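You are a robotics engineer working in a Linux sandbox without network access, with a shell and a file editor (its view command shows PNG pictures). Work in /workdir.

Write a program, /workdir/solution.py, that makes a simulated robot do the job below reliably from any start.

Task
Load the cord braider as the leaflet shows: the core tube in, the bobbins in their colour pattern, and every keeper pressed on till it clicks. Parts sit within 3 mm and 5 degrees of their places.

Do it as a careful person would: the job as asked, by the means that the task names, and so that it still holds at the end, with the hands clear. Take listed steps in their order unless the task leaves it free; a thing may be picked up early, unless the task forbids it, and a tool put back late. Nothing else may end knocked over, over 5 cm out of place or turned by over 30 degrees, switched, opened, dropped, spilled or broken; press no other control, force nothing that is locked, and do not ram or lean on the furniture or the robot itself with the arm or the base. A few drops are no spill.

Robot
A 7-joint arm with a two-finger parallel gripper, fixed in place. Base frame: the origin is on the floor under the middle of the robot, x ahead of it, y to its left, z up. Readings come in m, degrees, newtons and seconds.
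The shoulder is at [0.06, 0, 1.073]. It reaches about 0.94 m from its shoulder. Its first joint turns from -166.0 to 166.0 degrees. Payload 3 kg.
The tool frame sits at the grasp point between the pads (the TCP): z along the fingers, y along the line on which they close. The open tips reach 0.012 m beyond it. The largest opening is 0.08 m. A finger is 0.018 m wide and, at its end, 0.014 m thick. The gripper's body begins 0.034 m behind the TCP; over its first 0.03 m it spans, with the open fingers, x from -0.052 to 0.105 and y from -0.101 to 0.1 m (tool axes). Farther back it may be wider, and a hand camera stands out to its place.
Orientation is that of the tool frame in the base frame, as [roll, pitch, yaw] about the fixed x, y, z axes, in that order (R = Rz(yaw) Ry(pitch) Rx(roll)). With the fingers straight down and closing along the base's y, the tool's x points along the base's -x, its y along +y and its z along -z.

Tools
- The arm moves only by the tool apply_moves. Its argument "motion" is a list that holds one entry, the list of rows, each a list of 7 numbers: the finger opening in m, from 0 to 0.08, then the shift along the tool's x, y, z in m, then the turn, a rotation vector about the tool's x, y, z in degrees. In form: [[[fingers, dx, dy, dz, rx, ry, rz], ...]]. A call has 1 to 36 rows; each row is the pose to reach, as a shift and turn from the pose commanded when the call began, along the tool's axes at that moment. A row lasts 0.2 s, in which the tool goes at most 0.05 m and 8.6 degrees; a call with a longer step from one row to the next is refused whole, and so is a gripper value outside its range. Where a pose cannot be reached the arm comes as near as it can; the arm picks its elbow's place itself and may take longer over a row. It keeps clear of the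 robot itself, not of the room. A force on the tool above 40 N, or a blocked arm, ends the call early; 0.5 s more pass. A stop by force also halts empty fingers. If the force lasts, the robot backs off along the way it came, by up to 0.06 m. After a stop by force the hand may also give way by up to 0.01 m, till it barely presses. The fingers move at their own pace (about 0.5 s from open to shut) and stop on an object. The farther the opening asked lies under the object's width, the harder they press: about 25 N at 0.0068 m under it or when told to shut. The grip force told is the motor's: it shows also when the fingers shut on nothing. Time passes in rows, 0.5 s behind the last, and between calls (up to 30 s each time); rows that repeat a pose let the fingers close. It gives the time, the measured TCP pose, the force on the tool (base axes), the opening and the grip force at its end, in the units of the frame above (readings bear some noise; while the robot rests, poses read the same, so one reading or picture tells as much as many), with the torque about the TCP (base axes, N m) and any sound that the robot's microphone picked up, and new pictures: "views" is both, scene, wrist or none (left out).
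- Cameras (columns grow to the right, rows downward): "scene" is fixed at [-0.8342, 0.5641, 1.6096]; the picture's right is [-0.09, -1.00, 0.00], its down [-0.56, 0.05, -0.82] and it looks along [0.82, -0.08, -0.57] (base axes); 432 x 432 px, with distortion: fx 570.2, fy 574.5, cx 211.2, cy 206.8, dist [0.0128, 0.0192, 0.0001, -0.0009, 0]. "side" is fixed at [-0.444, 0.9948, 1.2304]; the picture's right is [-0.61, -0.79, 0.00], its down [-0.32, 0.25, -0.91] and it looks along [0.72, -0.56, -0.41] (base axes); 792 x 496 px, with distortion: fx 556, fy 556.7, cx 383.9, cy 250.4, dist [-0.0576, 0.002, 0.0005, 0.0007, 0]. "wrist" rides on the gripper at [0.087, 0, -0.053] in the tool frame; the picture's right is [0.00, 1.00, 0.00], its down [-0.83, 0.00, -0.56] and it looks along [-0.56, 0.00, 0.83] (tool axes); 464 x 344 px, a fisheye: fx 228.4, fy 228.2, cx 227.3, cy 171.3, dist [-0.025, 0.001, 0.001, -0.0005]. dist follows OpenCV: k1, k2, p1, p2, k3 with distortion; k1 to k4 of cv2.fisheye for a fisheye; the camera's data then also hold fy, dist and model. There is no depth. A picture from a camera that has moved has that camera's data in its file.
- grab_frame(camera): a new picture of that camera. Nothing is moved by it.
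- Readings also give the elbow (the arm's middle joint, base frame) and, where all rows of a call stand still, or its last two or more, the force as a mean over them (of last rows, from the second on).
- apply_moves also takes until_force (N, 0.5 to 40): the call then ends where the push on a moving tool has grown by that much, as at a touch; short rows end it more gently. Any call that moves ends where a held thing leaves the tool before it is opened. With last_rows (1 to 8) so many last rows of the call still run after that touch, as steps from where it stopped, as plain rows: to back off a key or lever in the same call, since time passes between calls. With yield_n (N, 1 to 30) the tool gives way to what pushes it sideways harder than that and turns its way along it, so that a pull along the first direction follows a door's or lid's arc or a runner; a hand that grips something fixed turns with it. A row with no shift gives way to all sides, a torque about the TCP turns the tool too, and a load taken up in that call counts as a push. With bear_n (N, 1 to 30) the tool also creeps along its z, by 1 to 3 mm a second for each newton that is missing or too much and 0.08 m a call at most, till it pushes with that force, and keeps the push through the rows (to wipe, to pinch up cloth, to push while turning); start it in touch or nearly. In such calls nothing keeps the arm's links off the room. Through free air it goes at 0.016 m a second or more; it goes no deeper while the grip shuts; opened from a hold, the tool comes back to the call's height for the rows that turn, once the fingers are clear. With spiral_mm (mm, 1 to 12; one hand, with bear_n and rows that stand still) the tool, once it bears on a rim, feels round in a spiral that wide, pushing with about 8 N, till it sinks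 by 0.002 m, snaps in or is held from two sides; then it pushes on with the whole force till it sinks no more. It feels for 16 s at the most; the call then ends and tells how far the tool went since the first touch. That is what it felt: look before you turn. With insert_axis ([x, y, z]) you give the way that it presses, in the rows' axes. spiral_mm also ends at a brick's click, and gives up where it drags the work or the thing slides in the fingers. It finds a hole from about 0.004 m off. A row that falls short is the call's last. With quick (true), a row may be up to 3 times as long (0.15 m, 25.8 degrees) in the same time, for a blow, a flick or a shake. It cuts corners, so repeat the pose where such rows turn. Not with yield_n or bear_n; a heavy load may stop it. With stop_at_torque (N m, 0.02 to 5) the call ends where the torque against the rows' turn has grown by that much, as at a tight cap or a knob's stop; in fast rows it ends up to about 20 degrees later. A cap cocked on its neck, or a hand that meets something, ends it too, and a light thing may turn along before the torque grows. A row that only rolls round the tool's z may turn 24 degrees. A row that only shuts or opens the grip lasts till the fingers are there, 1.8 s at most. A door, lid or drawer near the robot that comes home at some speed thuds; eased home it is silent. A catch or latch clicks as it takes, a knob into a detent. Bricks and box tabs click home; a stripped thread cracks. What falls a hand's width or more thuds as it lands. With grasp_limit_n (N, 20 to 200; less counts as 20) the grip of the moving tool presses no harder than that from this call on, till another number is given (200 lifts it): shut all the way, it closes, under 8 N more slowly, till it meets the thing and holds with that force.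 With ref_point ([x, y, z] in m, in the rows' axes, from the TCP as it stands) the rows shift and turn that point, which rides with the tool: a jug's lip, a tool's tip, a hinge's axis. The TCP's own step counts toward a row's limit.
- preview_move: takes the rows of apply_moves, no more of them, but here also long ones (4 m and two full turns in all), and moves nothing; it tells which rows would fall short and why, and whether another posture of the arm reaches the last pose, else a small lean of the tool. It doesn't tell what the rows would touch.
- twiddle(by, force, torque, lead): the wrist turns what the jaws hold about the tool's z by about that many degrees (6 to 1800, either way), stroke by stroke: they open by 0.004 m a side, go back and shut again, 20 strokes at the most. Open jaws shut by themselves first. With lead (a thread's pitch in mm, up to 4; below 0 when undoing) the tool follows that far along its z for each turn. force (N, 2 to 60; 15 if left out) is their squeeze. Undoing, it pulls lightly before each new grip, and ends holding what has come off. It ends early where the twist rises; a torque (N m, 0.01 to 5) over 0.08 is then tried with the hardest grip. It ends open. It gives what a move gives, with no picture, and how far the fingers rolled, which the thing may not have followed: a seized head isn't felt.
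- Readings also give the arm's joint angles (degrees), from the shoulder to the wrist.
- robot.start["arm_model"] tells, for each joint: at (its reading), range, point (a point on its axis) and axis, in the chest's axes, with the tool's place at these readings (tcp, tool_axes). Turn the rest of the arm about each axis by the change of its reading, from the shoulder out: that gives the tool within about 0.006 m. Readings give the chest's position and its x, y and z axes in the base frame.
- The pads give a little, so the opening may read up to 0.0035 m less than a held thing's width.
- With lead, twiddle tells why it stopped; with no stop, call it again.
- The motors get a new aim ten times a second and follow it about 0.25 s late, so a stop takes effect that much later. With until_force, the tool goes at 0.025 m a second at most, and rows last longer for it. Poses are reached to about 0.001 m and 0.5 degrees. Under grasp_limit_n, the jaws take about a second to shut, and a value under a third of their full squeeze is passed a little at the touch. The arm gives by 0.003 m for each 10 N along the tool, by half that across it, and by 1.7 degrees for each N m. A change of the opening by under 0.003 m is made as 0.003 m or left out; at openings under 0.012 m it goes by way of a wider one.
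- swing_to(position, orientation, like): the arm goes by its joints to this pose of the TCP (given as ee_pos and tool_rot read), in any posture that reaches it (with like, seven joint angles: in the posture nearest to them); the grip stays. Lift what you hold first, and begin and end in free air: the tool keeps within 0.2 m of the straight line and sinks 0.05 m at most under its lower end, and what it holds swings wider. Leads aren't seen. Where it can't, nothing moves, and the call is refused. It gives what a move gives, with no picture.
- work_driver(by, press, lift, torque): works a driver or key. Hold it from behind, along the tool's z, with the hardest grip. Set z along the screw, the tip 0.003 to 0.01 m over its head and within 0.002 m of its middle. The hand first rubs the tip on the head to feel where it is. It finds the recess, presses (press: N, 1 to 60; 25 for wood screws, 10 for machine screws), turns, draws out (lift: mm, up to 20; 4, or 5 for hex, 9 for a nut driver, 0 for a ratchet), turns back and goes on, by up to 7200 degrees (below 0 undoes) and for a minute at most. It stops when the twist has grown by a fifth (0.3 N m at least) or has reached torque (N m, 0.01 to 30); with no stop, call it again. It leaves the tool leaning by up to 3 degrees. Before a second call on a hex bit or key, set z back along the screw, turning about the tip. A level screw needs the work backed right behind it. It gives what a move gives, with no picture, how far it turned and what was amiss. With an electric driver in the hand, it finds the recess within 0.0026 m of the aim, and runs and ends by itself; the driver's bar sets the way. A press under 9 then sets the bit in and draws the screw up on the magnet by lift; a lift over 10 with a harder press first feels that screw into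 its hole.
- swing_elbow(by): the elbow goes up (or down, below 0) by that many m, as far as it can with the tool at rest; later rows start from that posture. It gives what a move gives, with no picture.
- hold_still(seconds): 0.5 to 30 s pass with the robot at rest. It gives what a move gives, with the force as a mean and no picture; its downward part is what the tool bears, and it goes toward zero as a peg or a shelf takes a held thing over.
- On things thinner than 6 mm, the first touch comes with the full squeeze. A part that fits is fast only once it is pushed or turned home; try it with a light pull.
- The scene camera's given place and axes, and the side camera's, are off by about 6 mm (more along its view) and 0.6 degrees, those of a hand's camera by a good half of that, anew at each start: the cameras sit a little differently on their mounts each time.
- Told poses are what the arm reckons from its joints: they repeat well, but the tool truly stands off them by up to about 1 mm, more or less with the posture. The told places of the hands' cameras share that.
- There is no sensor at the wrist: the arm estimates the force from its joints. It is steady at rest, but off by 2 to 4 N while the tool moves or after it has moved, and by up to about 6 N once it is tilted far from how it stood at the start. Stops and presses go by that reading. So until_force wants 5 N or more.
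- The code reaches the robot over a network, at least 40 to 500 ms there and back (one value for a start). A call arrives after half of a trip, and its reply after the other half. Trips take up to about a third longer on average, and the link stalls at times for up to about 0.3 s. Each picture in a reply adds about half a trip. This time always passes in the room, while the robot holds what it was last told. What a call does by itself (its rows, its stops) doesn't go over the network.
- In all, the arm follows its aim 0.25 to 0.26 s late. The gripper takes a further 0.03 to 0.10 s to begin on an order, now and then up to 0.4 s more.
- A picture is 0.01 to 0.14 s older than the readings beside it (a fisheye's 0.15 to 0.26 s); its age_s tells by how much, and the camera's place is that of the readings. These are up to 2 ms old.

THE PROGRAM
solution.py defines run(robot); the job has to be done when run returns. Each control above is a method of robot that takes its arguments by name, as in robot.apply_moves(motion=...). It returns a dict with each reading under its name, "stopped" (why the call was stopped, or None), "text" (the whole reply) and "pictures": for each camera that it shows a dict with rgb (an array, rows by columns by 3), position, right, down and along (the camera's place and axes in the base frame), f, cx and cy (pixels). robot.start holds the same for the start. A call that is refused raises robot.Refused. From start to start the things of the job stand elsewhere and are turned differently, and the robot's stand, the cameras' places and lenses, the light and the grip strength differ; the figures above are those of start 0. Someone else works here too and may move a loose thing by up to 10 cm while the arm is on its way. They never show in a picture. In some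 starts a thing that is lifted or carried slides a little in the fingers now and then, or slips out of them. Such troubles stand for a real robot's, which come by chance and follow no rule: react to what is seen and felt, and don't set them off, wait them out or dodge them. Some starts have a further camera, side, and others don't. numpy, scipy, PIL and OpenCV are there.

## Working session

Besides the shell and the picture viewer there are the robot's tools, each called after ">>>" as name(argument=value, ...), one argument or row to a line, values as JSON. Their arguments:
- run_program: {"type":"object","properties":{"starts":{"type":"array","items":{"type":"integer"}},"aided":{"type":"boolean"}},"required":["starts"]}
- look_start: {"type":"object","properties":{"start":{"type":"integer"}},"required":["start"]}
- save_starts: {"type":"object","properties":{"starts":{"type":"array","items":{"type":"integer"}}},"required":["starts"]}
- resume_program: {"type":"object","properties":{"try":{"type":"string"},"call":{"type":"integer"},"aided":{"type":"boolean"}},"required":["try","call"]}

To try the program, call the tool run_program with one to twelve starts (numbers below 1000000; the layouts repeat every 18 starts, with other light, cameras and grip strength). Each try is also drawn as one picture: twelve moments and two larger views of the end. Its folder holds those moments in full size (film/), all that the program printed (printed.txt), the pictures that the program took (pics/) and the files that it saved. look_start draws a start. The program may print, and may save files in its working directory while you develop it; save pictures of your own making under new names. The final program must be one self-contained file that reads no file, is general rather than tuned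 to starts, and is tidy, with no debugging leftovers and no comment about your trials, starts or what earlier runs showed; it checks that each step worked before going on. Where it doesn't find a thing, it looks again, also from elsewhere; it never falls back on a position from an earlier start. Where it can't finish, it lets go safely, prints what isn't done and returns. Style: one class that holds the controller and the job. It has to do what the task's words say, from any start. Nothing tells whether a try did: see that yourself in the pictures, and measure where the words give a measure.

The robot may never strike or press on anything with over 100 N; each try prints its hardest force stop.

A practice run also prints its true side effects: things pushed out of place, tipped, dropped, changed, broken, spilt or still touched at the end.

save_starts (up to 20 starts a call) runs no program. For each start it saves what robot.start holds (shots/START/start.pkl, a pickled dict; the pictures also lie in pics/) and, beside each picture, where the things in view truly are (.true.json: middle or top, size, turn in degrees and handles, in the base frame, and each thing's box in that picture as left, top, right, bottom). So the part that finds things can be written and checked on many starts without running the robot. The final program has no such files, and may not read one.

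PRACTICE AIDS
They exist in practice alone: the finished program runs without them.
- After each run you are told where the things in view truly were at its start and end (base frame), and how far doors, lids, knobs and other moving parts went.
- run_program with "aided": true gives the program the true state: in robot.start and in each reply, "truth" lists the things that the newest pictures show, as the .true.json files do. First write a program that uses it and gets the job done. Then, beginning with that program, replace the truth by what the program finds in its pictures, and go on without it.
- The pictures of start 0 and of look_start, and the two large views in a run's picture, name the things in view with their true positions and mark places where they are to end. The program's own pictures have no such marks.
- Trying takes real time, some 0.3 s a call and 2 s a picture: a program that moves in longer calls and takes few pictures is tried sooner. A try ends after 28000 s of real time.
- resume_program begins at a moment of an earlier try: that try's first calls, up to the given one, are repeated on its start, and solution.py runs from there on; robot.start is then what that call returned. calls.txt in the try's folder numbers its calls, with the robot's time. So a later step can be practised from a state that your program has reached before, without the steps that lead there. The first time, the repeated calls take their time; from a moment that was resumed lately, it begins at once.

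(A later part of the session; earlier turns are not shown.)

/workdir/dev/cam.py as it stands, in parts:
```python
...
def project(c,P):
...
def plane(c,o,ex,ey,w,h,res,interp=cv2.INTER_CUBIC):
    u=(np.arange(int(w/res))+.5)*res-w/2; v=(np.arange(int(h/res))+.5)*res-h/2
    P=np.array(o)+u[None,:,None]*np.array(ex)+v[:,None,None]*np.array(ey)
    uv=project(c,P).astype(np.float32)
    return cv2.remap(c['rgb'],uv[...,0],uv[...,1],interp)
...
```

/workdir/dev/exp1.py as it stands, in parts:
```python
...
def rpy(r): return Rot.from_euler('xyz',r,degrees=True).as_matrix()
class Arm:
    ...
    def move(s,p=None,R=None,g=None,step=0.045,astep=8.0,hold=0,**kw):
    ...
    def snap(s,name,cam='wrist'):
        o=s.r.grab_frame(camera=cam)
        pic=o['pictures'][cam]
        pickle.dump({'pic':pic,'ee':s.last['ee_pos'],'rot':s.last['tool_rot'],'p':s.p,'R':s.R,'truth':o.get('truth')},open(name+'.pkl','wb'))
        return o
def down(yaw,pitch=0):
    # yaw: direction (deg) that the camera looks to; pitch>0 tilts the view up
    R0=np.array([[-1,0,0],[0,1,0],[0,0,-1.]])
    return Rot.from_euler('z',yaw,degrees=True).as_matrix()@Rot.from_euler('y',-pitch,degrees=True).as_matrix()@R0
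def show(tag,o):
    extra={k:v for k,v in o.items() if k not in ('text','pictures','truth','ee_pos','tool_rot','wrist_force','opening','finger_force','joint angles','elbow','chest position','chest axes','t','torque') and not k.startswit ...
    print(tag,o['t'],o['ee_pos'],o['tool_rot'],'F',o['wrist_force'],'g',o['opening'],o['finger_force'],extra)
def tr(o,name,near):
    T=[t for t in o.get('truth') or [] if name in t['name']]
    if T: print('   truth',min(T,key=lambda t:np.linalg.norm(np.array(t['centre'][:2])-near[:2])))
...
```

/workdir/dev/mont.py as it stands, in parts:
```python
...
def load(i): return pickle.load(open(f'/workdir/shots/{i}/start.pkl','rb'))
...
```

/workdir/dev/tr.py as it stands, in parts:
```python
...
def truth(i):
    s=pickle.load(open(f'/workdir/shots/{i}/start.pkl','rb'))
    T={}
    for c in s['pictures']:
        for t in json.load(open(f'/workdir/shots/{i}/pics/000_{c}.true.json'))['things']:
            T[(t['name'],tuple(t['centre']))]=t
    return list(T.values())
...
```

>>> resume_program(
  try="runs/006_start0",
  call=54,
  aided=true,
)

```text
start 0: the program ran to its end; ended at 146 s after 36 calls; force stops 1, the hardest at 41 N; side effects: none; picture: runs/008_start0/film.png
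truly, at the start (base frame, m): red bobbin middle [0.028, 0.603, 0.766], turned 7.0 degrees; gold bobbin middle [-0.022, 0.679, 0.766], turned -35.0 degrees; red bobbin middle [0.138, 0.558, 0.766], turned 116.0 degrees; white bobbin middle [0.27, 0.773, 0.766], turned 148.0 degrees; red bobbin middle [0.3, 0.84, 0.766], turned -144.0 degrees; red bobbin middle [0.142, 0.406, 0.766], turned -125.0 degrees; gold bobbin middle [0.065, 0.837, 0.766], turned -92.0 degrees; red bobbin middle [0.08, 0.745, 0.766], turned -165.0 degrees; brass core tube middle [0.602, 0.298, 0.775], turned -45.0 degrees; bobbin keeper middle [0.505, 0.497, 0.748], turned -147.0 degrees; bobbin keeper middle [0.508, 0.188, 0.748], turned -46.0 degrees; bobbin keeper middle [0.692, 0.301, 0.748], turned 161.0 degrees; bobbin keeper middle [0.608, 0.183, 0.748], turned -7.0 degrees; bobbin keeper middle [0.656, 0.211, 0.748], turned 30.0 degrees; bobbin keeper middle [0.41, 0.276, 0.748], turned 50.0 degrees; bobbin keeper middle [0.459, 0.363, 0.748], turned -97.0 degrees
truly, at the end (base frame, m): red bobbin middle [0.028, 0.603, 0.766], turned 7.0 degrees; gold bobbin middle [-0.022, 0.679, 0.766], turned -35.0 degrees; red bobbin middle [0.238, 0.471, 0.822], turned -175.0 degrees; white bobbin middle [0.27, 0.773, 0.766], turned 148.0 degrees; red bobbin middle [0.3, 0.84, 0.766], turned -144.0 degrees; red bobbin middle [0.142, 0.406, 0.766], turned -125.0 degrees; gold bobbin middle [0.065, 0.837, 0.766], turned -92.0 degrees; red bobbin middle [0.08, 0.745, 0.766], turned -165.0 degrees; brass core tube middle [0.302, 0.472, 0.793], turned -45.0 degrees; bobbin keeper middle [0.505, 0.497, 0.748], turned -147.0 degrees; bobbin keeper middle [0.239, 0.472, 0.858], turned -46.0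 degrees; bobbin keeper middle [0.692, 0.301, 0.748], turned 161.0 degrees; bobbin keeper middle [0.608, 0.183, 0.748], turned -7.0 degrees; bobbin keeper middle [0.656, 0.211, 0.748], turned 30.0 degrees; bobbin keeper middle [0.41, 0.276, 0.748], turned 50.0 degrees; bobbin keeper middle [0.459, 0.363, 0.748], turned -97.0 degrees
-46.0, 'tilt': 0, 'foot_top_z': [0.85, 0.867]}
press 134.0 [0.2413, 0.4732, 0.8796] [-180.0, 0.0, -135.2] F [-4.6, -9.1, 23.4] g 0.0 19.3 {'mean force': [-4.61, -9.18, 23.45]}
   truth {'name': 'bobbin keeper', 'centre': [0.239, 0.472, 0.858], 'size': [0.021, 0.021, 0.017], 'yaw': -46.0, 'tilt': 0, 'foot_top_z': [0.85, 0.867]}
press 135.5 [0.2413, 0.4732, 0.8796] [-180.0, 0.0, -135.2] F [-5.0, -10.0, 25.8] g 0.0 19.2 {'mean force': [-4.96, -9.9, 25.79]}
   truth {'name': 'bobbin keeper', 'centre': [0.239, 0.472, 0.858], 'size': [0.021, 0.021, 0.017], 'yaw': -46.0, 'tilt': 0, 'foot_top_z': [0.85, 0.867]}
press 137.2 [0.2413, 0.4732, 0.8795] [-180.0, 0.1, -135.2] F [-5.3, -10.8, 28.0] g 0.0 19.2 {'mean force': [-5.22, -10.76, 28.07]}
   truth {'name': 'bobbin keeper', 'centre': [0.239, 0.472, 0.858], 'size': [0.021, 0.021, 0.017], 'yaw': -46.0, 'tilt': 0, 'foot_top_z': [0.85, 0.867]}
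press 138.8 [0.2413, 0.4732, 0.8795] [-180.0, 0.1, -135.2] F [-5.5, -11.5, 30.4] g 0.0 20.0 {'mean force': [-5.54, -11.54, 30.39]}
   truth {'name': 'bobbin keeper', 'centre': [0.239, 0.472, 0.858], 'size': [0.021, 0.021, 0.017], 'yaw': -46.0, 'tilt': 0, 'foot_top_z': [0.85, 0.867]}
press 140.4 [0.2413, 0.4732, 0.8795] [-180.0, 0.1, -135.2] F [-5.9, -12.4, 32.7] g 0.0 19.0 {'mean force': [-5.86, -12.36, 32.68]}
   truth {'name': 'bobbin keeper', 'centre': [0.239, 0.472, 0.858], 'size': [0.021, 0.021, 0.017], 'yaw': -46.0, 'tilt': 0, 'foot_top_z': [0.85, 0.867]}
press 142.0 [0.2413, 0.4732, 0.8795] [-180.0, 0.1, -135.2] F [-6.3, -13.1, 35.0] g 0.0 19.5 {'mean force': [-6.18, -13.13, 35.02]}
   truth {'name': 'bobbin keeper', 'centre': [0.239, 0.472, 0.858], 'size': [0.021, 0.021, 0.017], 'yaw': -46.0, 'tilt': 0, 'foot_top_z': [0.85, 0.867]}
press 143.3 [0.2414, 0.4738, 0.8795] [-180.0, 0.0, -135.2] F [-2.3, -3.3, 4.9] g 0.0 0.0 {'stopped': 'stopped in row 2: the force on the tool passed its limit at 41 N (the readings are from after the stop); the commanded pose is now the measured one', 'stops so far': '1, the hardest at 41 N', 'stopped in row 2': 'the force on the tool passed its limit at 41 N (the readings are from after the stop); the commanded pose is now the measured one'}
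   truth {'name': 'bobbin keeper', 'centre': [0.239, 0.472, 0.858], 'size': [0.021, 0.021, 0.017], 'yaw': -46.0, 'tilt': 0, 'foot_top_z': [0.85, 0.867]}
   truth {'name': 'bobbin keeper', 'centre': [0.239, 0.472, 0.858], 'size': [0.021, 0.021, 0.017], 'yaw': -46.0, 'tilt': 0, 'foot_top_z': [0.85, 0.867]}
```

```bash
cd /workdir && sed -e "s/.*'centre': \(\[[^]]*\]\).*'tilt'/     \1 tilt/" runs/008_start0/printed.txt | paste - - | cut -c1-330
```

```text
push 91.3 [0.24, 0.4721, 0.8676] [-179.9, 0.2, -135.2] F [-4.1, -8.4, 15.1] g 0.0204 24.9 {'mean force': [-4.03, -8.31, 15.0]}	     [0.239, 0.472, 0.859] tilt: 1, 'foot_top_z': [0.851, 0.868]}
push 92.9 [0.24, 0.4721, 0.8675] [180.0, 0.2, -135.2] F [-4.4, -9.3, 17.3] g 0.0204 25.0 {'mean force': [-4.33, -9.16, 17.29]}	     [0.239, 0.472, 0.859] tilt: 1, 'foot_top_z': [0.851, 0.868]}
push 94.5 [0.24, 0.4721, 0.8675] [-179.9, 0.2, -135.2] F [-4.4, -9.2, 17.4] g 0.0204 24.8 {'mean force': [-4.38, -9.16, 17.35]}	     [0.239, 0.472, 0.859] tilt: 1, 'foot_top_z': [0.851, 0.868]}
push 96.1 [0.24, 0.4721, 0.8675] [-179.9, 0.2, -135.2] F [-4.7, -9.8, 19.7] g 0.0204 25.0 {'mean force': [-4.67, -9.96, 19.61]}	     [0.239, 0.472, 0.859] tilt: 1, 'foot_top_z': [0.851, 0.868]}
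push 97.7 [0.2397, 0.472, 0.8666] [180.0, 0.2, -135.2] F [-5.9, -10.5, 20.4] g 0.0204 24.9 {'mean force': [-5.81, -10.41, 20.39], 'heard': 'snap'}	     [0.239, 0.472, 0.858] tilt: 1, 'foot_top_z': [0.85, 0.867]}
push 99.3 [0.2397, 0.472, 0.8666] [179.9, 0.3, -135.2] F [-5.6, -11.3, 24.5] g 0.0204 25.0 {'mean force': [-5.63, -11.38, 24.2]}	     [0.239, 0.472, 0.858] tilt: 1, 'foot_top_z': [0.85, 0.867]}
push 100.8 [0.2397, 0.472, 0.8666] [-180.0, 0.3, -135.1] F [-5.9, -12.1, 26.7] g 0.0204 25.3 {'mean force': [-5.94, -12.21, 26.69]}	     [0.239, 0.472, 0.858] tilt: 1, 'foot_top_z': [0.85, 0.867]}
push 102.4 [0.2398, 0.472, 0.8666] [179.9, 0.3, -135.2] F [-6.1, -12.9, 28.8] g 0.0204 25.2 {'mean force': [-6.22, -13.01, 28.78]}	     [0.239, 0.472, 0.858] tilt: 1, 'foot_top_z': [0.85, 0.867]}
push 104.0 [0.2398, 0.4721, 0.8665] [179.9, 0.3, -135.2] F [-6.1, -12.8, 28.9] g 0.0204 25.4 {'mean force': [-6.16, -12.86, 28.78]}	     [0.239, 0.472, 0.858] tilt: 1, 'foot_top_z': [0.85, 0.867]}
push 105.5 [0.2398, 0.4721, 0.8665] [179.8, 0.3, -135.2] F [-6.5, -13.8, 31.2] g 0.0204 25.5 {'mean force': [-6.47, -13.74, 31.18]}	     [0.239, 0.472, 0.858] tilt: 1, 'foot_top_z': [0.85, 0.867]}
push 107.1 [0.2409, 0.4731, 0.862] [-179.9, 0.4, -135.2] F [-2.1, -8.4, 23.2] g 0.0206 24.6 {'mean force': [-2.11, -8.46, 23.31]}	     [0.239, 0.472, 0.858] tilt: 0, 'foot_top_z': [0.85, 0.867]}
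push 108.6 [0.2409, 0.4731, 0.862] [-179.8, 0.4, -135.2] F [-2.3, -9.3, 25.9] g 0.0206 25.0 {'mean force': [-2.32, -9.31, 25.7]}	     [0.239, 0.472, 0.858] tilt: 0, 'foot_top_z': [0.85, 0.867]}
push 110.2 [0.241, 0.4731, 0.862] [-179.7, 0.5, -135.2] F [-2.4, -10.3, 28.1] g 0.0206 24.4 {'mean force': [-2.7, -10.19, 28.15]}	     [0.239, 0.472, 0.858] tilt: 0, 'foot_top_z': [0.85, 0.867]}
push 111.8 [0.241, 0.4731, 0.8619] [-179.6, 0.5, -135.2] F [-3.0, -10.9, 30.4] g 0.0206 24.7 {'mean force': [-3.14, -11.06, 30.64]}	     [0.239, 0.472, 0.858] tilt: 1, 'foot_top_z': [0.85, 0.867]}
     [0.239, 0.472, 0.858] tilt: 1, 'foot_top_z': [0.85, 0.867]}	open 115.4 [0.241, 0.4731, 0.862] [-179.2, 0.5, -135.3] F [0.6, -1.6, 1.1] g 0.0346 0.0 {'mean force': [0.65, -1.73, 1.15]}
press 121.3 [0.2412, 0.4731, 0.8797] [-179.9, 0.0, -135.2] F [-2.4, -3.2, 5.5] g 0.0 19.3 {'mean force': [-2.22, -2.71, 5.0]}	     [0.239, 0.472, 0.858] tilt: 0, 'foot_top_z': [0.85, 0.867]}
press 122.9 [0.2412, 0.4731, 0.8796] [-179.9, 0.0, -135.2] F [-2.6, -3.8, 7.3] g 0.0 19.7 {'mean force': [-2.43, -3.51, 7.29]}	     [0.239, 0.472, 0.858] tilt: 0, 'foot_top_z': [0.85, 0.867]}
press 124.5 [0.2413, 0.4731, 0.8796] [-179.9, 0.0, -135.2] F [-2.6, -4.2, 9.8] g 0.0 19.7 {'mean force': [-2.73, -4.23, 9.58]}	     [0.239, 0.472, 0.858] tilt: 0, 'foot_top_z': [0.85, 0.867]}
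press 126.0 [0.2413, 0.4731, 0.8796] [-179.9, 0.0, -135.2] F [-3.0, -5.0, 11.9] g 0.0 19.8 {'mean force': [-3.05, -5.11, 11.94]}	     [0.239, 0.472, 0.858] tilt: 0, 'foot_top_z': [0.85, 0.867]}
press 127.6 [0.2413, 0.4731, 0.8796] [-179.9, 0.0, -135.2] F [-3.5, -5.9, 14.3] g 0.0 20.1 {'mean force': [-3.39, -5.97, 14.3]}	     [0.239, 0.472, 0.858] tilt: 0, 'foot_top_z': [0.85, 0.867]}
press 129.2 [0.2413, 0.4731, 0.8796] [-179.9, 0.0, -135.2] F [-3.7, -6.9, 16.5] g 0.0 19.3 {'mean force': [-3.67, -6.78, 16.54]}	     [0.239, 0.472, 0.858] tilt: 0, 'foot_top_z': [0.85, 0.867]}
press 130.8 [0.2413, 0.4731, 0.8796] [-180.0, 0.0, -135.2] F [-3.9, -7.4, 18.8] g 0.0 19.0 {'mean force': [-4.0, -7.55, 18.82]}	     [0.239, 0.472, 0.858] tilt: 0, 'foot_top_z': [0.85, 0.867]}
press 132.4 [0.2413, 0.4732, 0.8796] [-180.0, 0.0, -135.2] F [-4.3, -8.4, 21.2] g 0.0 19.9 {'mean force': [-4.31, -8.37, 21.14]}	     [0.239, 0.472, 0.858] tilt: 0, 'foot_top_z': [0.85, 0.867]}
press 134.0 [0.2413, 0.4732, 0.8796] [-180.0, 0.0, -135.2] F [-4.6, -9.1, 23.4] g 0.0 19.3 {'mean force': [-4.61, -9.18, 23.45]}	     [0.239, 0.472, 0.858] tilt: 0, 'foot_top_z': [0.85, 0.867]}
press 135.5 [0.2413, 0.4732, 0.8796] [-180.0, 0.0, -135.2] F [-5.0, -10.0, 25.8] g 0.0 19.2 {'mean force': [-4.96, -9.9, 25.79]}	     [0.239, 0.472, 0.858] tilt: 0, 'foot_top_z': [0.85, 0.867]}
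press 137.2 [0.2413, 0.4732, 0.8795] [-180.0, 0.1, -135.2] F [-5.3, -10.8, 28.0] g 0.0 19.2 {'mean force': [-5.22, -10.76, 28.07]}	     [0.239, 0.472, 0.858] tilt: 0, 'foot_top_z': [0.85, 0.867]}
press 138.8 [0.2413, 0.4732, 0.8795] [-180.0, 0.1, -135.2] F [-5.5, -11.5, 30.4] g 0.0 20.0 {'mean force': [-5.54, -11.54, 30.39]}	     [0.239, 0.472, 0.858] tilt: 0, 'foot_top_z': [0.85, 0.867]}
press 140.4 [0.2413, 0.4732, 0.8795] [-180.0, 0.1, -135.2] F [-5.9, -12.4, 32.7] g 0.0 19.0 {'mean force': [-5.86, -12.36, 32.68]}	     [0.239, 0.472, 0.858] tilt: 0, 'foot_top_z': [0.85, 0.867]}
press 142.0 [0.2413, 0.4732, 0.8795] [-180.0, 0.1, -135.2] F [-6.3, -13.1, 35.0] g 0.0 19.5 {'mean force': [-6.18, -13.13, 35.02]}	     [0.239, 0.472, 0.858] tilt: 0, 'foot_top_z': [0.85, 0.867]}
press 143.3 [0.2414, 0.4738, 0.8795] [-180.0, 0.0, -135.2] F [-2.3, -3.3, 4.9] g 0.0 0.0 {'stopped': 'stopped in row 2: the force on the tool passed its limit at 41 N (the readings are from after the stop); the commanded pose is now the measured one', 'stops so far': '1, the hardest at 41 N', 'stopped in row 2': 'the force on th
     [0.239, 0.472, 0.858] tilt: 0, 'foot_top_z': [0.85, 0.867]}	
```

View /workdir/runs/008_start0/film.png

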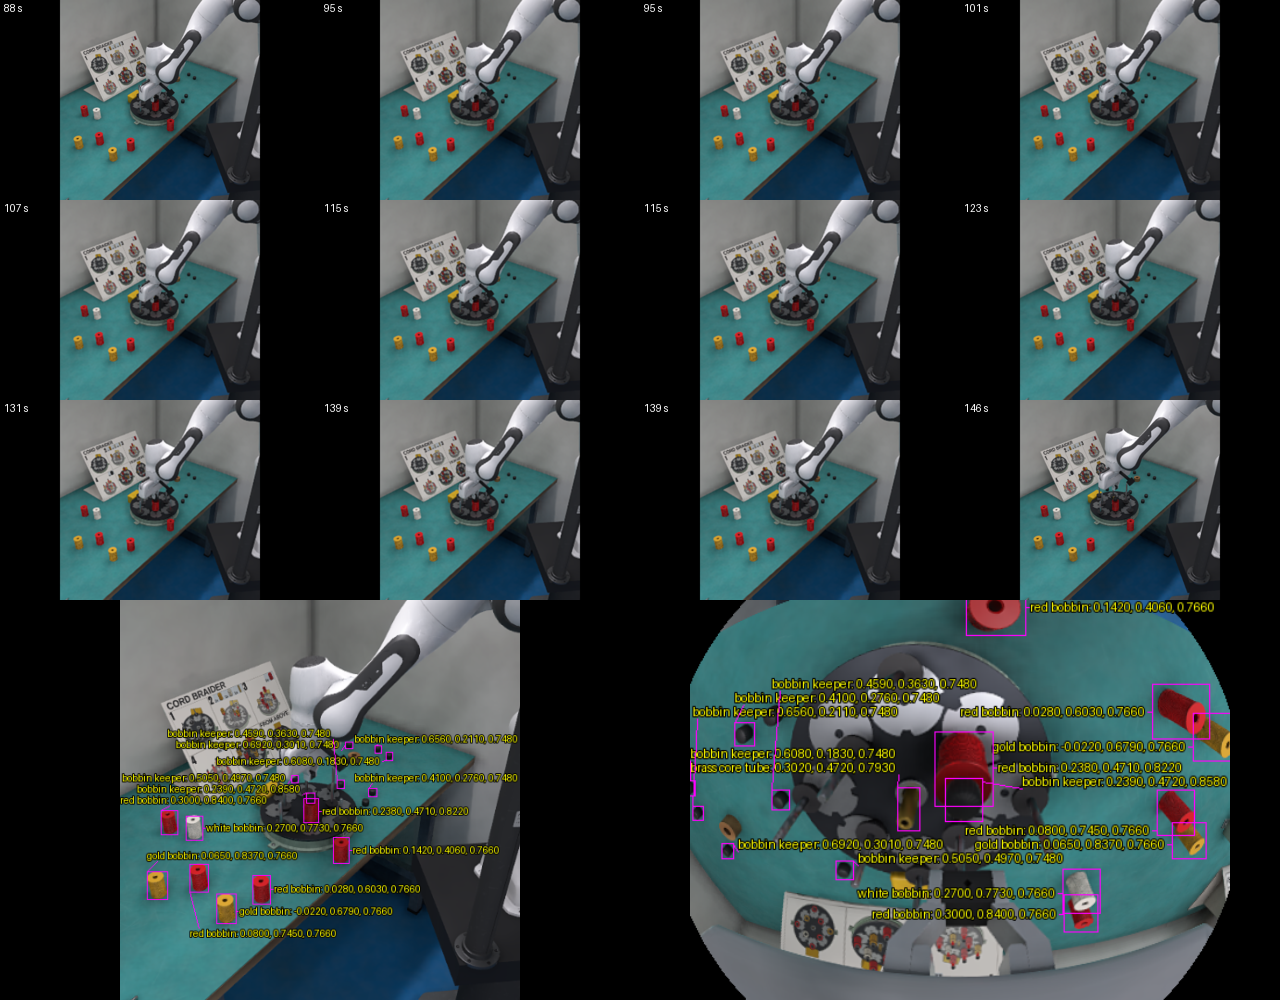

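```bash
cd /workdir && cat > dev/findb.py <<'EOF'
import sys; sys.path.insert(0,'/workdir/dev')
from cam import *; from mont import load; from tr import truth; import pickle
def template(a,res):
    n=int(0.13/res); u=np.arange(-n,n+1)*res; X,Y=np.meshgrid(u,u); t=np.zeros(X.shape,np.float32)
    for k in range(8):
        b=a+k*np.pi/4; t[np.hypot(X-0.085*np.cos(b),Y-0.085*np.sin(b))<0.030]=1
    t[(np.hypot(X,Y)<0.015)&(np.hypot(X,Y)>0.008)]=1
    m=np.hypot(X,Y)<0.128
    return cv2.GaussianBlur(t,(0,0),0.8),m.astype(np.float32)
def find(c,z=0.783,res=0.004):
    xs=np.arange(-0.4,1.1,res); ys=np.arange(-1.0,1.0,res); X,Y=np.meshgrid(xs,ys)
    P=np.stack([X,Y,X*0+z],-1); uv=project(c,P).astype(np.float32)
    uv[((P-c['position'])@c['along'])<0.02]=-9
    im=cv2.remap(c['rgb'],uv[...,0],uv[...,1],cv2.INTER_LINEAR).astype(np.float32)
    g=np.log(im.min(2)+12); 
    best=(-1,)
    for a in np.radians(np.arange(0,45,5)):
        t,m=template(a,res); t=(t-(t*m).sum()/m.sum())*m; t/=np.linalg.norm(t)
        num=cv2.filter2D(g,-1,t); s1=cv2.filter2D(g,-1,m); s2=cv2.filter2D(g*g,-1,m)
        sc=num/np.sqrt(np.maximum(s2-s1*s1/m.sum(),0)+m.sum()*0.01)
        i=np.unravel_index(sc.argmax(),sc.shape)
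        if sc[i]>best[0]: best=(sc[i],X[i],Y[i],a)
    s,x,y,a=best
    yel=[]
    for k in range(8):
        b=a+k*np.pi/4; e=np.array([np.cos(b),np.sin(b),0]); f=np.array([-e[1],e[0],0])
        p=plane(c,np.array([x,y,z])+e*0.145,e,f,0.03,0.06,0.004).astype(float)
        yel.append(np.mean((p[...,0]-p[...,2])/(p.sum(2)+10)>0.25)*np.mean(p[...,1]>0.55*p[...,0]))
    return s,x,y,(np.degrees(a)+45*np.argmax(yel)+180)%360-180,max(yel),sorted(yel)[-2]
if __name__=='__main__':
    out={}
    for i in list(range(37)):
        s=load(i); r={k:find(c) for k,c in s['pictures'].items()}
        print(i,' | '.join(' '.join(f'{v:.2f}' if j not in (1,2) else f'{v:.3f}' for j,v in enumerate(x)) for k,x in r.items()))
        out[i]=r
    pickle.dump(out,open('/workdir/dev/braiders.pkl','wb'))
EOF
time python3 dev/findb.py
```

```text
0 0.63 0.292 0.480 45.00 0.93 0.00 | 0.65 0.300 0.476 45.00 0.81 0.00 | 0.39 0.308 0.472 45.00 1.00 0.36
1 0.57 0.316 0.532 45.00 0.93 0.03 | 0.36 0.512 0.704 -135.00 0.60 0.17 | 0.35 0.296 0.536 65.00 0.98 0.02
2 0.59 0.268 0.500 45.00 0.94 0.01 | 0.67 0.264 0.508 45.00 0.68 0.06 | 0.41 0.252 0.508 45.00 0.90 0.30
3 0.61 0.668 0.164 0.00 0.88 0.06 | 0.68 0.644 0.172 0.00 0.79 0.13 | 0.38 0.020 0.076 25.00 0.00 0.00
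4 0.68 0.444 0.328 45.00 0.91 0.00 | 0.63 0.440 0.328 45.00 0.97 0.00 | 0.35 0.456 0.324 45.00 0.90 0.34
5 0.60 0.320 0.464 45.00 0.95 0.08 | 0.57 0.304 0.468 45.00 0.84 0.17 | 0.39 -0.400 0.996 -25.00 0.04 0.00
6 0.53 0.588 0.120 0.00 1.00 0.01 | 0.66 0.592 0.120 0.00 0.78 0.08 | 0.50 0.588 0.156 0.00 0.97 0.24
7 0.60 0.400 -0.216 -45.00 1.00 0.03 | 0.60 0.400 -0.228 -45.00 0.99 0.00 | 0.32 0.068 0.072 20.00 0.00 0.00
8 0.68 0.604 0.064 0.00 0.99 0.05 | 0.60 0.592 0.072 135.00 0.08 0.07 | 0.39 0.000 0.060 25.00 0.00 0.00
9 0.66 0.408 0.436 45.00 0.93 0.17 | 0.65 0.400 0.440 45.00 0.92 0.09 | 0.45 0.412 0.444 45.00 0.85 0.26
10 0.69 0.364 0.488 45.00 0.93 0.00 | 0.65 0.376 0.464 45.00 0.86 0.00 | 0.45 0.376 0.472 45.00 1.00 0.30
11 0.52 0.468 0.368 45.00 1.00 0.05 | 0.67 0.440 0.400 45.00 0.70 0.27 | 0.43 0.004 0.052 25.00 0.00 0.00
12 0.72 0.416 0.504 45.00 1.00 0.00 | 0.67 0.408 0.508 45.00 0.84 0.11 | 0.36 0.520 0.776 -85.00 0.24 0.16
13 0.65 0.296 0.484 45.00 0.85 0.00 | 0.62 0.296 0.476 45.00 0.82 0.00 | 0.35 0.220 0.992 175.00 0.18 0.00
14 0.62 0.468 -0.232 -45.00 1.00 0.18 | 0.64 0.472 -0.232 -45.00 0.81 0.15 | 0.30 0.784 -0.692 125.00 0.15 0.00
15 0.53 0.376 0.316 45.00 0.94 0.23 | 0.71 0.376 0.332 45.00 0.92 0.23 | 0.49 0.384 0.324 45.00 1.00 0.26
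16 0.51 0.640 0.248 0.00 1.00 0.06 | 0.66 0.644 0.212 0.00 0.77 0.03 | 0.35 0.072 0.120 25.00 0.00 0.00
17 0.60 0.512 0.184 0.00 0.93 0.01 | 0.63 0.492 0.220 0.00 0.82 0.24 | 0.53 0.480 0.232 0.00 0.94 0.08
18 0.68 0.288 0.480 45.00 0.98 0.00 | 0.38 0.676 0.544 135.00 0.13 0.00 | 0.45 0.276 0.476 45.00 0.99 0.30
19 0.53 0.308 0.540 45.00 0.99 0.11 | 0.65 0.300 0.544 45.00 0.59 0.03 | 0.43 0.004 0.092 20.00 0.00 0.00
20 0.62 0.248 0.512 45.00 0.96 0.01 | 0.40 0.496 0.992 20.00 0.07 0.00 | 0.33 0.312 0.500 70.00 0.82 0.09
21 0.59 0.660 0.156 0.00 0.93 0.05 | 0.60 0.644 0.168 0.00 0.54 0.24 | 0.66 0.648 0.172 0.00 0.88 0.15
22 0.65 0.444 0.320 45.00 0.97 0.00 | 0.67 0.448 0.328 45.00 0.95 0.00 | 0.46 0.448 0.320 45.00 0.89 0.27
23 0.65 0.296 0.468 45.00 1.00 0.00 | 0.65 0.296 0.472 45.00 0.88 0.22 | 0.30 -0.028 0.048 20.00 0.00 0.00
24 0.65 0.600 0.116 0.00 0.86 0.00 | 0.66 0.596 0.120 0.00 0.68 0.00 | 0.40 0.012 0.068 25.00 0.00 0.00
25 0.69 0.420 -0.224 -45.00 0.77 0.00 | 0.58 0.396 -0.232 -45.00 0.83 0.00 | 0.42 0.392 -0.252 -45.00 1.00 0.41
26 0.66 0.596 0.072 0.00 1.00 0.09 | 0.71 0.596 0.068 0.00 0.59 0.04 | 0.32 0.856 0.236 -130.00 0.24 0.13
27 0.66 0.400 0.448 45.00 0.97 0.24 | 0.42 0.416 0.428 45.00 0.82 0.03 | 0.42 1.096 0.780 0.00 0.00 0.00
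28 0.59 0.388 0.468 45.00 0.99 0.12 | 0.61 0.372 0.472 45.00 0.89 0.00 | 0.65 0.372 0.468 45.00 0.92 0.00
29 0.67 0.432 0.404 45.00 0.99 0.03 | 0.62 0.444 0.400 45.00 0.86 0.16 | 0.37 0.452 0.396 45.00 0.80 0.37
30 0.57 0.416 0.504 45.00 1.00 0.08 | 0.67 0.400 0.500 45.00 0.82 0.00 | 0.52 0.412 0.512 45.00 0.89 0.05
31 0.71 0.324 0.480 45.00 0.80 0.00 | 0.69 0.296 0.472 45.00 0.81 0.00 | 0.35 0.320 0.468 45.00 0.79 0.34
32 0.69 0.476 -0.216 -45.00 0.87 0.19 | 0.65 0.468 -0.228 -45.00 0.76 0.16 | 0.44 0.476 -0.240 -45.00 0.95 0.40
33 0.66 0.380 0.328 45.00 0.98 0.24 | 0.58 0.376 0.332 45.00 0.83 0.24 | 0.33 0.356 0.340 70.00 0.91 0.29
34 0.59 0.652 0.192 0.00 1.00 0.13 | 0.61 0.644 0.212 0.00 0.90 0.00 | 0.48 0.652 0.216 0.00 0.95 0.29
35 0.66 0.496 0.208 0.00 0.93 0.00 | 0.54 0.496 0.220 0.00 1.00 0.24 | 0.39 0.488 0.224 0.00 0.97 0.47
36 0.69 0.300 0.484 45.00 0.99 0.00 | 0.37 0.676 0.552 95.00 0.28 0.16 | 0.34 0.876 0.740 -85.00 0.28 0.19
real	0m29.498s
user	0m28.657s
sys	0m0.948s
```

```bash
cd /workdir && cat > dev/map.py <<'EOF'
import sys; sys.path.insert(0,'/workdir/dev')
from cam import *; from mont import load; from tr import truth; import pickle
out=pickle.load(open('/workdir/dev/braiders.pkl','rb'))
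im=np.full((700,1400,3),255,np.uint8); k=1000
pt=lambda e,n:(int(700+e*k),int(400-n*k))
cv2.circle(im,pt(0,0),130,(0,0,0),1); cv2.rectangle(im,pt(-.04,.115),pt(.04,.17),(0,200,200),1)
col={'red':(0,0,255),'gol':(0,180,230),'whi':(160,160,160),'bob':(0,0,0),'bra':(0,160,0)}
leafs=[]
for i in range(18):
    c=[out[j]['wrist'] for j in (i,i+18) if out[j]['wrist'][0]>0.55]
    x,y=np.mean([v[1:3] for v in c],0); a=np.radians(out[i]['scene'][3]); N=np.array([np.cos(a),np.sin(a)]); E=np.array([N[1],-N[0]])
    T=truth(i); md=9
    for t in T:
        d=np.array(t['centre'][:2])-[x,y]; cv2.circle(im,pt(d@E,d@N),int(t['size'][0]*500),col[t['name'][:3]],1)
    P=np.array([t['centre'][:2] for t in T]); Dm=np.linalg.norm(P[:,None]-P,axis=2)+np.eye(len(P))
    d=np.array([0.06,0])-[x,y]; print(i,'shoulder in braider frame',(d@E).round(3),(d@N).round(3),'dist',np.linalg.norm(d).round(3),'min gap',Dm.min().round(3),Dm[:8,:8].min().round(3),'min r',np.linalg.norm(P-[x,y],axis=1).min().round(3))
    s=load(i); c=s['pictures']['scene']; x,y=out[i]['scene'][1:3]
    E3=np.r_[E,0];N3=np.r_[N,0]; up=N3*np.sin(np.radians(26))+np.array([0,0,np.cos(np.radians(26))])
    o=np.array([x,y,0.74])+N3*0.265+up*0.15
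    leafs.append(plane(c,o,E3,-up,0.54,0.36,0.0018))
cv2.imwrite('/workdir/dev/a.png',im)
cv2.imwrite('/workdir/dev/b.png',np.vstack([np.hstack(leafs[j:j+6]) for j in (0,6,12)])[:,:,::-1])
EOF
python3 dev/map.py
```

```text
0 shoulder in braider frame 0.167 -0.506 dist 0.533 min gap 0.056 0.073 min r 0.173
1 shoulder in braider frame 0.215 -0.554 dist 0.595 min gap 0.065 0.084 min r 0.17
2 shoulder in braider frame 0.215 -0.503 dist 0.547 min gap 0.069 0.088 min r 0.183
3 shoulder in braider frame 0.17 -0.584 dist 0.608 min gap 0.053 0.084 min r 0.173
4 shoulder in braider frame -0.04 -0.503 dist 0.505 min gap 0.054 0.062 min r 0.157
5 shoulder in braider frame 0.163 -0.502 dist 0.528 min gap 0.055 0.059 min r 0.169
6 shoulder in braider frame 0.12 -0.534 dist 0.547 min gap 0.05 0.072 min r 0.144
7 shoulder in braider frame 0.076 -0.402 dist 0.409 min gap 0.061 0.086 min r 0.177
8 shoulder in braider frame 0.07 -0.534 dist 0.539 min gap 0.062 0.083 min r 0.16
9 shoulder in braider frame 0.071 -0.552 dist 0.556 min gap 0.079 0.081 min r 0.159
10 shoulder in braider frame 0.109 -0.553 dist 0.564 min gap 0.044 0.077 min r 0.162
11 shoulder in braider frame 0.013 -0.553 dist 0.553 min gap 0.065 0.065 min r 0.151
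12 shoulder in braider frame 0.113 -0.6 dist 0.61 min gap 0.063 0.076 min r 0.155
13 shoulder in braider frame 0.168 -0.502 dist 0.53 min gap 0.061 0.069 min r 0.173
14 shoulder in braider frame 0.127 -0.453 dist 0.47 min gap 0.069 0.069 min r 0.158
15 shoulder in braider frame 0.011 -0.458 dist 0.458 min gap 0.05 0.102 min r 0.151
16 shoulder in braider frame 0.212 -0.584 dist 0.621 min gap 0.058 0.085 min r 0.168
17 shoulder in braider frame 0.22 -0.432 dist 0.485 min gap 0.059 0.071 min r 0.174
```

View /workdir/dev/a.png

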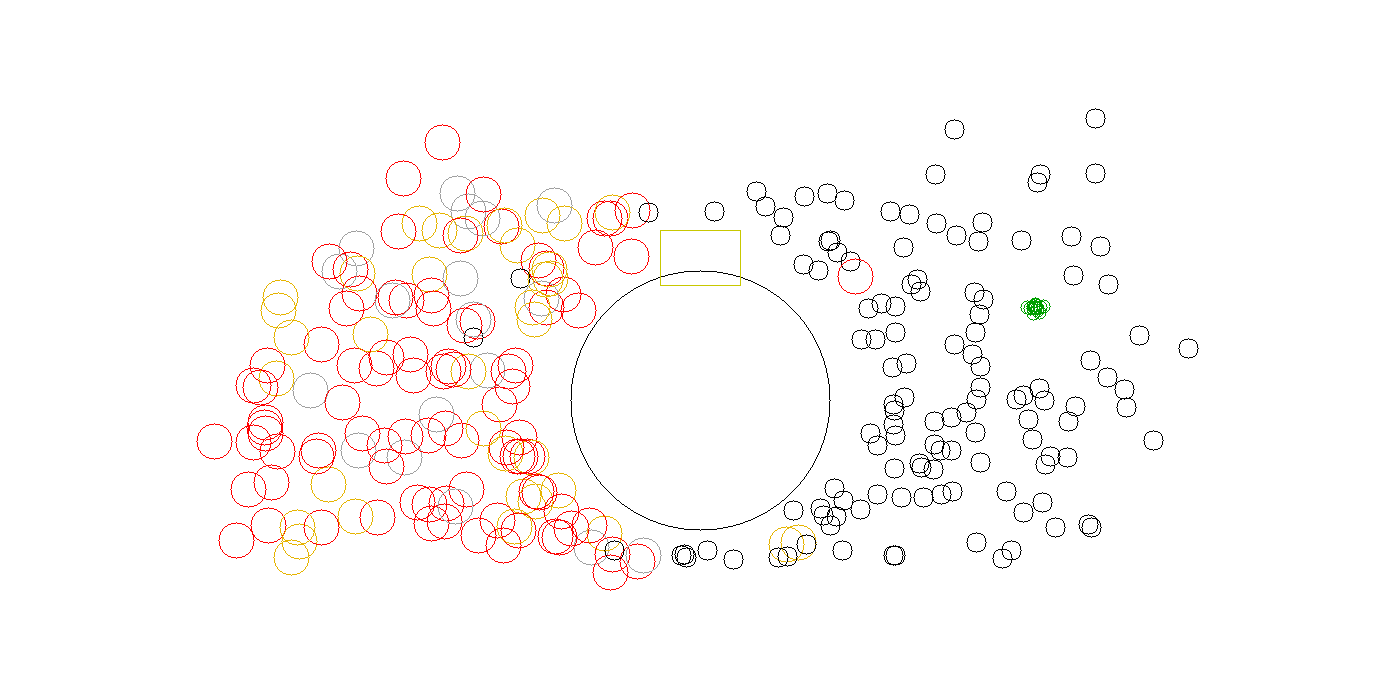

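View /workdir/dev/b.png

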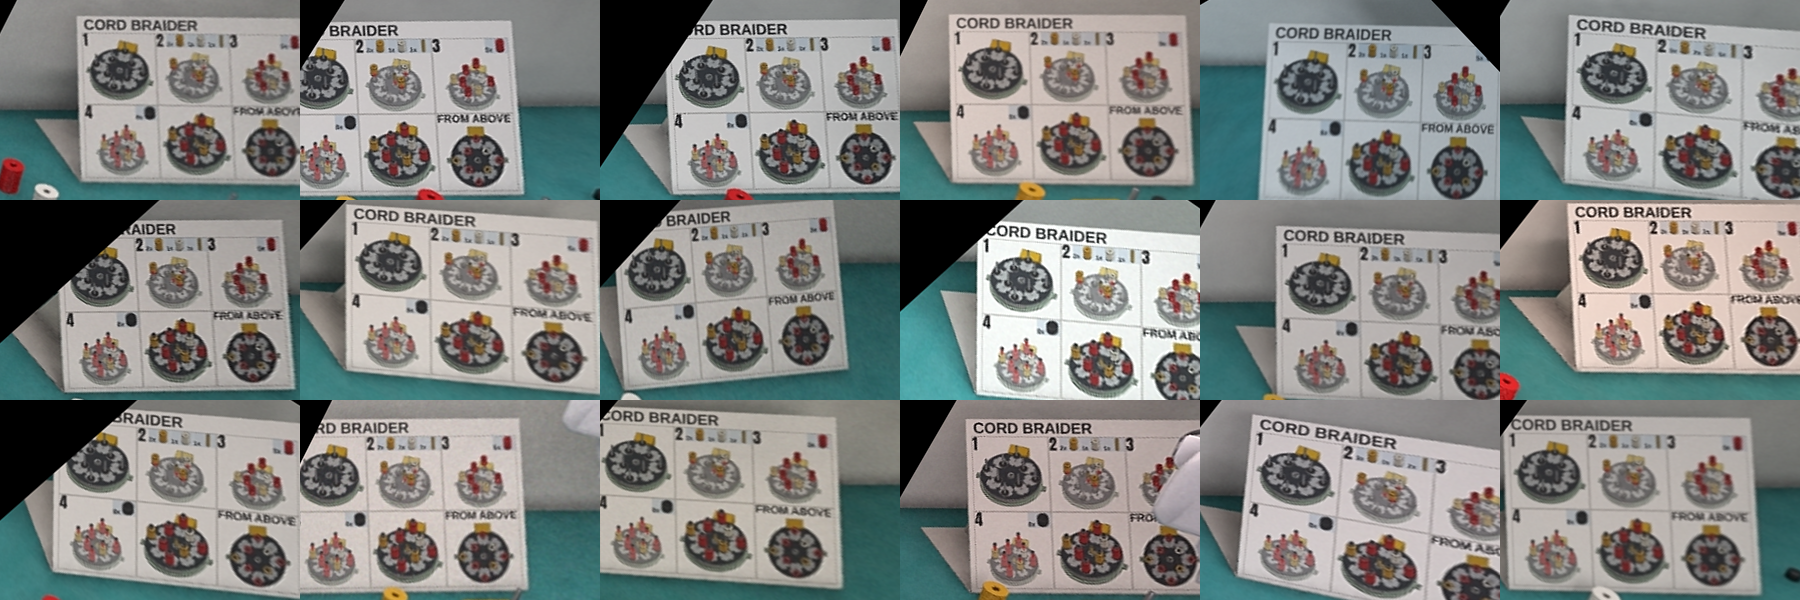

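```bash
cd /workdir && sed -n '1,/^def run/p' dev/exp1.py > solution.py && cat >> solution.py <<'EOF'
    a=Arm(robot); S=a.p.copy()
    a.move([0.3027,0.472,0.90]); a.move(g=0,hold=3)
    a.move([0.3027,0.472,0.845],hold=2)
    for i in range(9):
        o=a.move(a.p-[0,0,0.002],hold=2); show('press',o); tr(o,'tube',S)
        if o['stopped'] or o['wrist_force'][2]>28: break
    a.move([0.3027,0.472,1.03],g=0.08)
    P=[-0.1,0.70,1.03]
    for i,yaw in enumerate((142-90,142,142+90,142+180-60)):
        a.move(P,down(yaw),hold=2); show('h',a.last); a.snap(f'h{i}','side')
    a.move(P,down(142+90,-30),hold=2); a.snap('h4','side')
    a.move(P,down(142,-30),g=0.02,hold=2); a.snap('h5','side')
EOF
grep -n . runs/006_start0/calls.txt | sed -n 12,18p
```

```text
12:12 21.1 s apply_moves
13:13 21.6 s grab_frame
14:14 22.3 s grab_frame
15:15 24.5 s apply_moves
16:16 26.1 s apply_moves
17:17 26.5 s grab_frame
18:18 29.6 s apply_moves
```

>>> resume_program(
  try="runs/006_start0",
  call=17,
  aided=true,
)

```text
start 0: the program ran to its end; ended at 72 s after 25 calls; force stops 0; side effects: none; picture: runs/009_start0/film.png
truly, at the start (base frame, m): red bobbin middle [0.028, 0.603, 0.766], turned 7.0 degrees; gold bobbin middle [-0.022, 0.679, 0.766], turned -35.0 degrees; red bobbin middle [0.138, 0.558, 0.766], turned 116.0 degrees; white bobbin middle [0.27, 0.773, 0.766], turned 148.0 degrees; red bobbin middle [0.3, 0.84, 0.766], turned -144.0 degrees; red bobbin middle [0.142, 0.406, 0.766], turned -125.0 degrees; gold bobbin middle [0.065, 0.837, 0.766], turned -92.0 degrees; red bobbin middle [0.08, 0.745, 0.766], turned -165.0 degrees; brass core tube middle [0.602, 0.298, 0.775], turned -45.0 degrees; bobbin keeper middle [0.505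, 0.497, 0.748], turned -147.0 degrees; bobbin keeper middle [0.508, 0.188, 0.748], turned -46.0 degrees; bobbin keeper middle [0.692, 0.301, 0.748], turned 161.0 degrees; bobbin keeper middle [0.608, 0.183, 0.748], turned -7.0 degrees; bobbin keeper middle [0.656, 0.211, 0.748], turned 30.0 degrees; bobbin keeper middle [0.41, 0.276, 0.748], turned 50.0 degrees; bobbin keeper middle [0.459, 0.363, 0.748], turned -97.0 degrees
truly, at the end (base frame, m): red bobbin middle [0.028, 0.603, 0.766], turned 7.0 degrees; gold bobbin middle [-0.022, 0.679, 0.766], turned -35.0 degrees; red bobbin middle [0.138, 0.558, 0.766], turned 116.0 degrees; white bobbin middle [0.27, 0.773, 0.766], turned 148.0 degrees; red bobbin middle [0.3, 0.84, 0.766], turned -144.0 degrees; red bobbin middle [0.142, 0.406, 0.766], turned -125.0 degrees; gold bobbin middle [0.065, 0.837, 0.766], turned -92.0 degrees; red bobbin middle [0.08, 0.745, 0.766], turned -165.0 degrees; brass core tube middle [0.302, 0.472, 0.793], turned -45.0 degrees; bobbin keeper middle [0.505, 0.497, 0.748], turned -147.0 degrees; bobbin keeper middle [0.41, 0.276, 0.748], turned 50.0 degrees; bobbin keeper middle [0.459, 0.363, 0.748], turned -97.0 degrees; bobbin keeper middle [0.359, 0.305, 0.748], turned -163.0 degrees; blue plug middle [-0.231, 0.861, 0.747], turned 46.0 degrees; red plug middle [-0.166, 0.912, 0.747], turned -136.0 degrees; white plug middle [-0.305, 0.872, 0.747], turned -136.0 degrees
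5.0, 'tilt': 0, 'foot_top_z': [0.758, 0.828]}
press 36.6 [0.303, 0.4724, 0.8405] [179.9, 0.2, -134.9] F [-0.7, -2.5, 5.5] g 0.0 19.1 {'mean force': [-0.84, -2.59, 5.43]}
   truth {'name': 'brass core tube', 'centre': [0.302, 0.472, 0.793], 'size': [0.014, 0.014, 0.07], 'yaw': -45.0, 'tilt': 0, 'foot_top_z': [0.758, 0.828]}
press 38.2 [0.3033, 0.4729, 0.8404] [179.9, 0.2, -134.9] F [-1.2, -3.8, 10.2] g 0.0 19.5 {'mean force': [-1.19, -3.92, 10.15]}
   truth {'name': 'brass core tube', 'centre': [0.302, 0.473, 0.793], 'size': [0.014, 0.014, 0.07], 'yaw': -45.0, 'tilt': 0, 'foot_top_z': [0.758, 0.828]}
press 39.8 [0.3031, 0.4728, 0.8404] [179.9, 0.4, -134.9] F [-0.2, -4.0, 13.9] g 0.0 19.6 {'mean force': [-0.35, -4.12, 13.85]}
   truth {'name': 'brass core tube', 'centre': [0.302, 0.472, 0.793], 'size': [0.014, 0.014, 0.07], 'yaw': -45.0, 'tilt': 0, 'foot_top_z': [0.758, 0.828]}
press 41.3 [0.3033, 0.4729, 0.8404] [179.9, 0.3, -134.9] F [-2.8, -5.1, 18.3] g 0.0 19.0 {'mean force': [-2.74, -5.1, 18.31]}
   truth {'name': 'brass core tube', 'centre': [0.302, 0.473, 0.793], 'size': [0.014, 0.014, 0.07], 'yaw': -45.0, 'tilt': 0, 'foot_top_z': [0.758, 0.828]}
press 42.9 [0.3033, 0.4729, 0.8404] [179.9, 0.4, -134.9] F [-1.7, -6.8, 22.8] g 0.0 19.8 {'mean force': [-1.68, -6.98, 22.78]}
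   truth {'name': 'brass core tube', 'centre': [0.302, 0.473, 0.793], 'size': [0.014, 0.014, 0.07], 'yaw': -45.0, 'tilt': 0, 'foot_top_z': [0.758, 0.828]}
press 44.5 [0.3033, 0.4729, 0.8404] [179.9, 0.4, -135.0] F [-2.4, -8.4, 27.2] g 0.0 20.0 {'mean force': [-2.45, -8.56, 27.36]}
   truth {'name': 'brass core tube', 'centre': [0.302, 0.473, 0.793], 'size': [0.014, 0.014, 0.07], 'yaw': -45.0, 'tilt': 0, 'foot_top_z': [0.758, 0.828]}
press 46.0 [0.3033, 0.4729, 0.8404] [179.8, 0.4, -135.0] F [-3.1, -10.1, 31.9] g 0.0 19.4 {'mean force': [-3.28, -10.17, 31.95]}
   truth {'name': 'brass core tube', 'centre': [0.302, 0.473, 0.793], 'size': [0.014, 0.014, 0.07], 'yaw': -45.0, 'tilt': 0, 'foot_top_z': [0.758, 0.828]}
h 51.7 [-0.0992, 0.701, 1.0298] [179.9, 0.1, -128.0] F [0.3, -0.3, 0.5] g 0.0796 0.0 {'mean force': [-0.18, -0.1, 1.01]}
h 56.2 [-0.099, 0.7012, 1.0298] [-179.9, 0.0, -38.3] F [2.0, -1.7, 1.9] g 0.0796 0.0 {'mean force': [1.78, -1.59, 2.11]}
h 60.6 [-0.0994, 0.7015, 1.0297] [179.9, 0.1, 51.9] F [-0.3, 0.5, 1.1] g 0.0796 0.1 {'mean force': [-0.11, 0.27, 1.04]}
h 63.5 [-0.0993, 0.7012, 1.03] [179.9, 0.1, 82.0] F [-1.1, -0.3, 0.7] g 0.0796 0.1 {'mean force': [-1.13, -0.27, 0.33]}
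```

```bash
cd /workdir && cat > dev/v5.py <<'EOF'
import sys; sys.path.insert(0,'/workdir/dev')
from cam import *; import pickle; from base import rpy
D='/workdir/runs/009_start0/'
out=[]
for n,ax,off in (('h0',0,0),('h2',0,0),('h1',1,0)):
    v=pickle.load(open(D+n+'.pkl','rb')); R=rpy(v['rot']); p=np.array(v['ee']); c=v['pic']
    res=0.0005
    im=plane(c,p-R[:,2]*0.11,R[:,ax],R[:,2],0.30,0.30,res); im=(255*(im/255.)**0.7).astype(np.uint8).copy()
    for x in range(-140,141,20):
        u=int(300+x/0.5); cv2.line(im,(u,0),(u,600),(255,255,0) if x==0 else (90,90,0),1); cv2.putText(im,str(x),(u,12),0,0.35,(255,255,0))
    for z in range(-240,41,20):
        u=int(300+(z+110)/0.5); cv2.line(im,(0,u),(600,u),(255,255,0) if z==0 else (90,90,0),1); cv2.putText(im,str(z),(0,u),0,0.35,(255,255,0))
    out.append(im); print(R.T@(c['position']-p))
cv2.imwrite('/workdir/dev/a.png',np.hstack(out)[:,:,::-1])
EOF
python3 dev/v5.py
```

```text
[-0.01958757  0.45293681 -0.1997759 ]
[ 0.01782716 -0.4518034  -0.20152027]
[-0.45271497 -0.01693666 -0.20057075]
```

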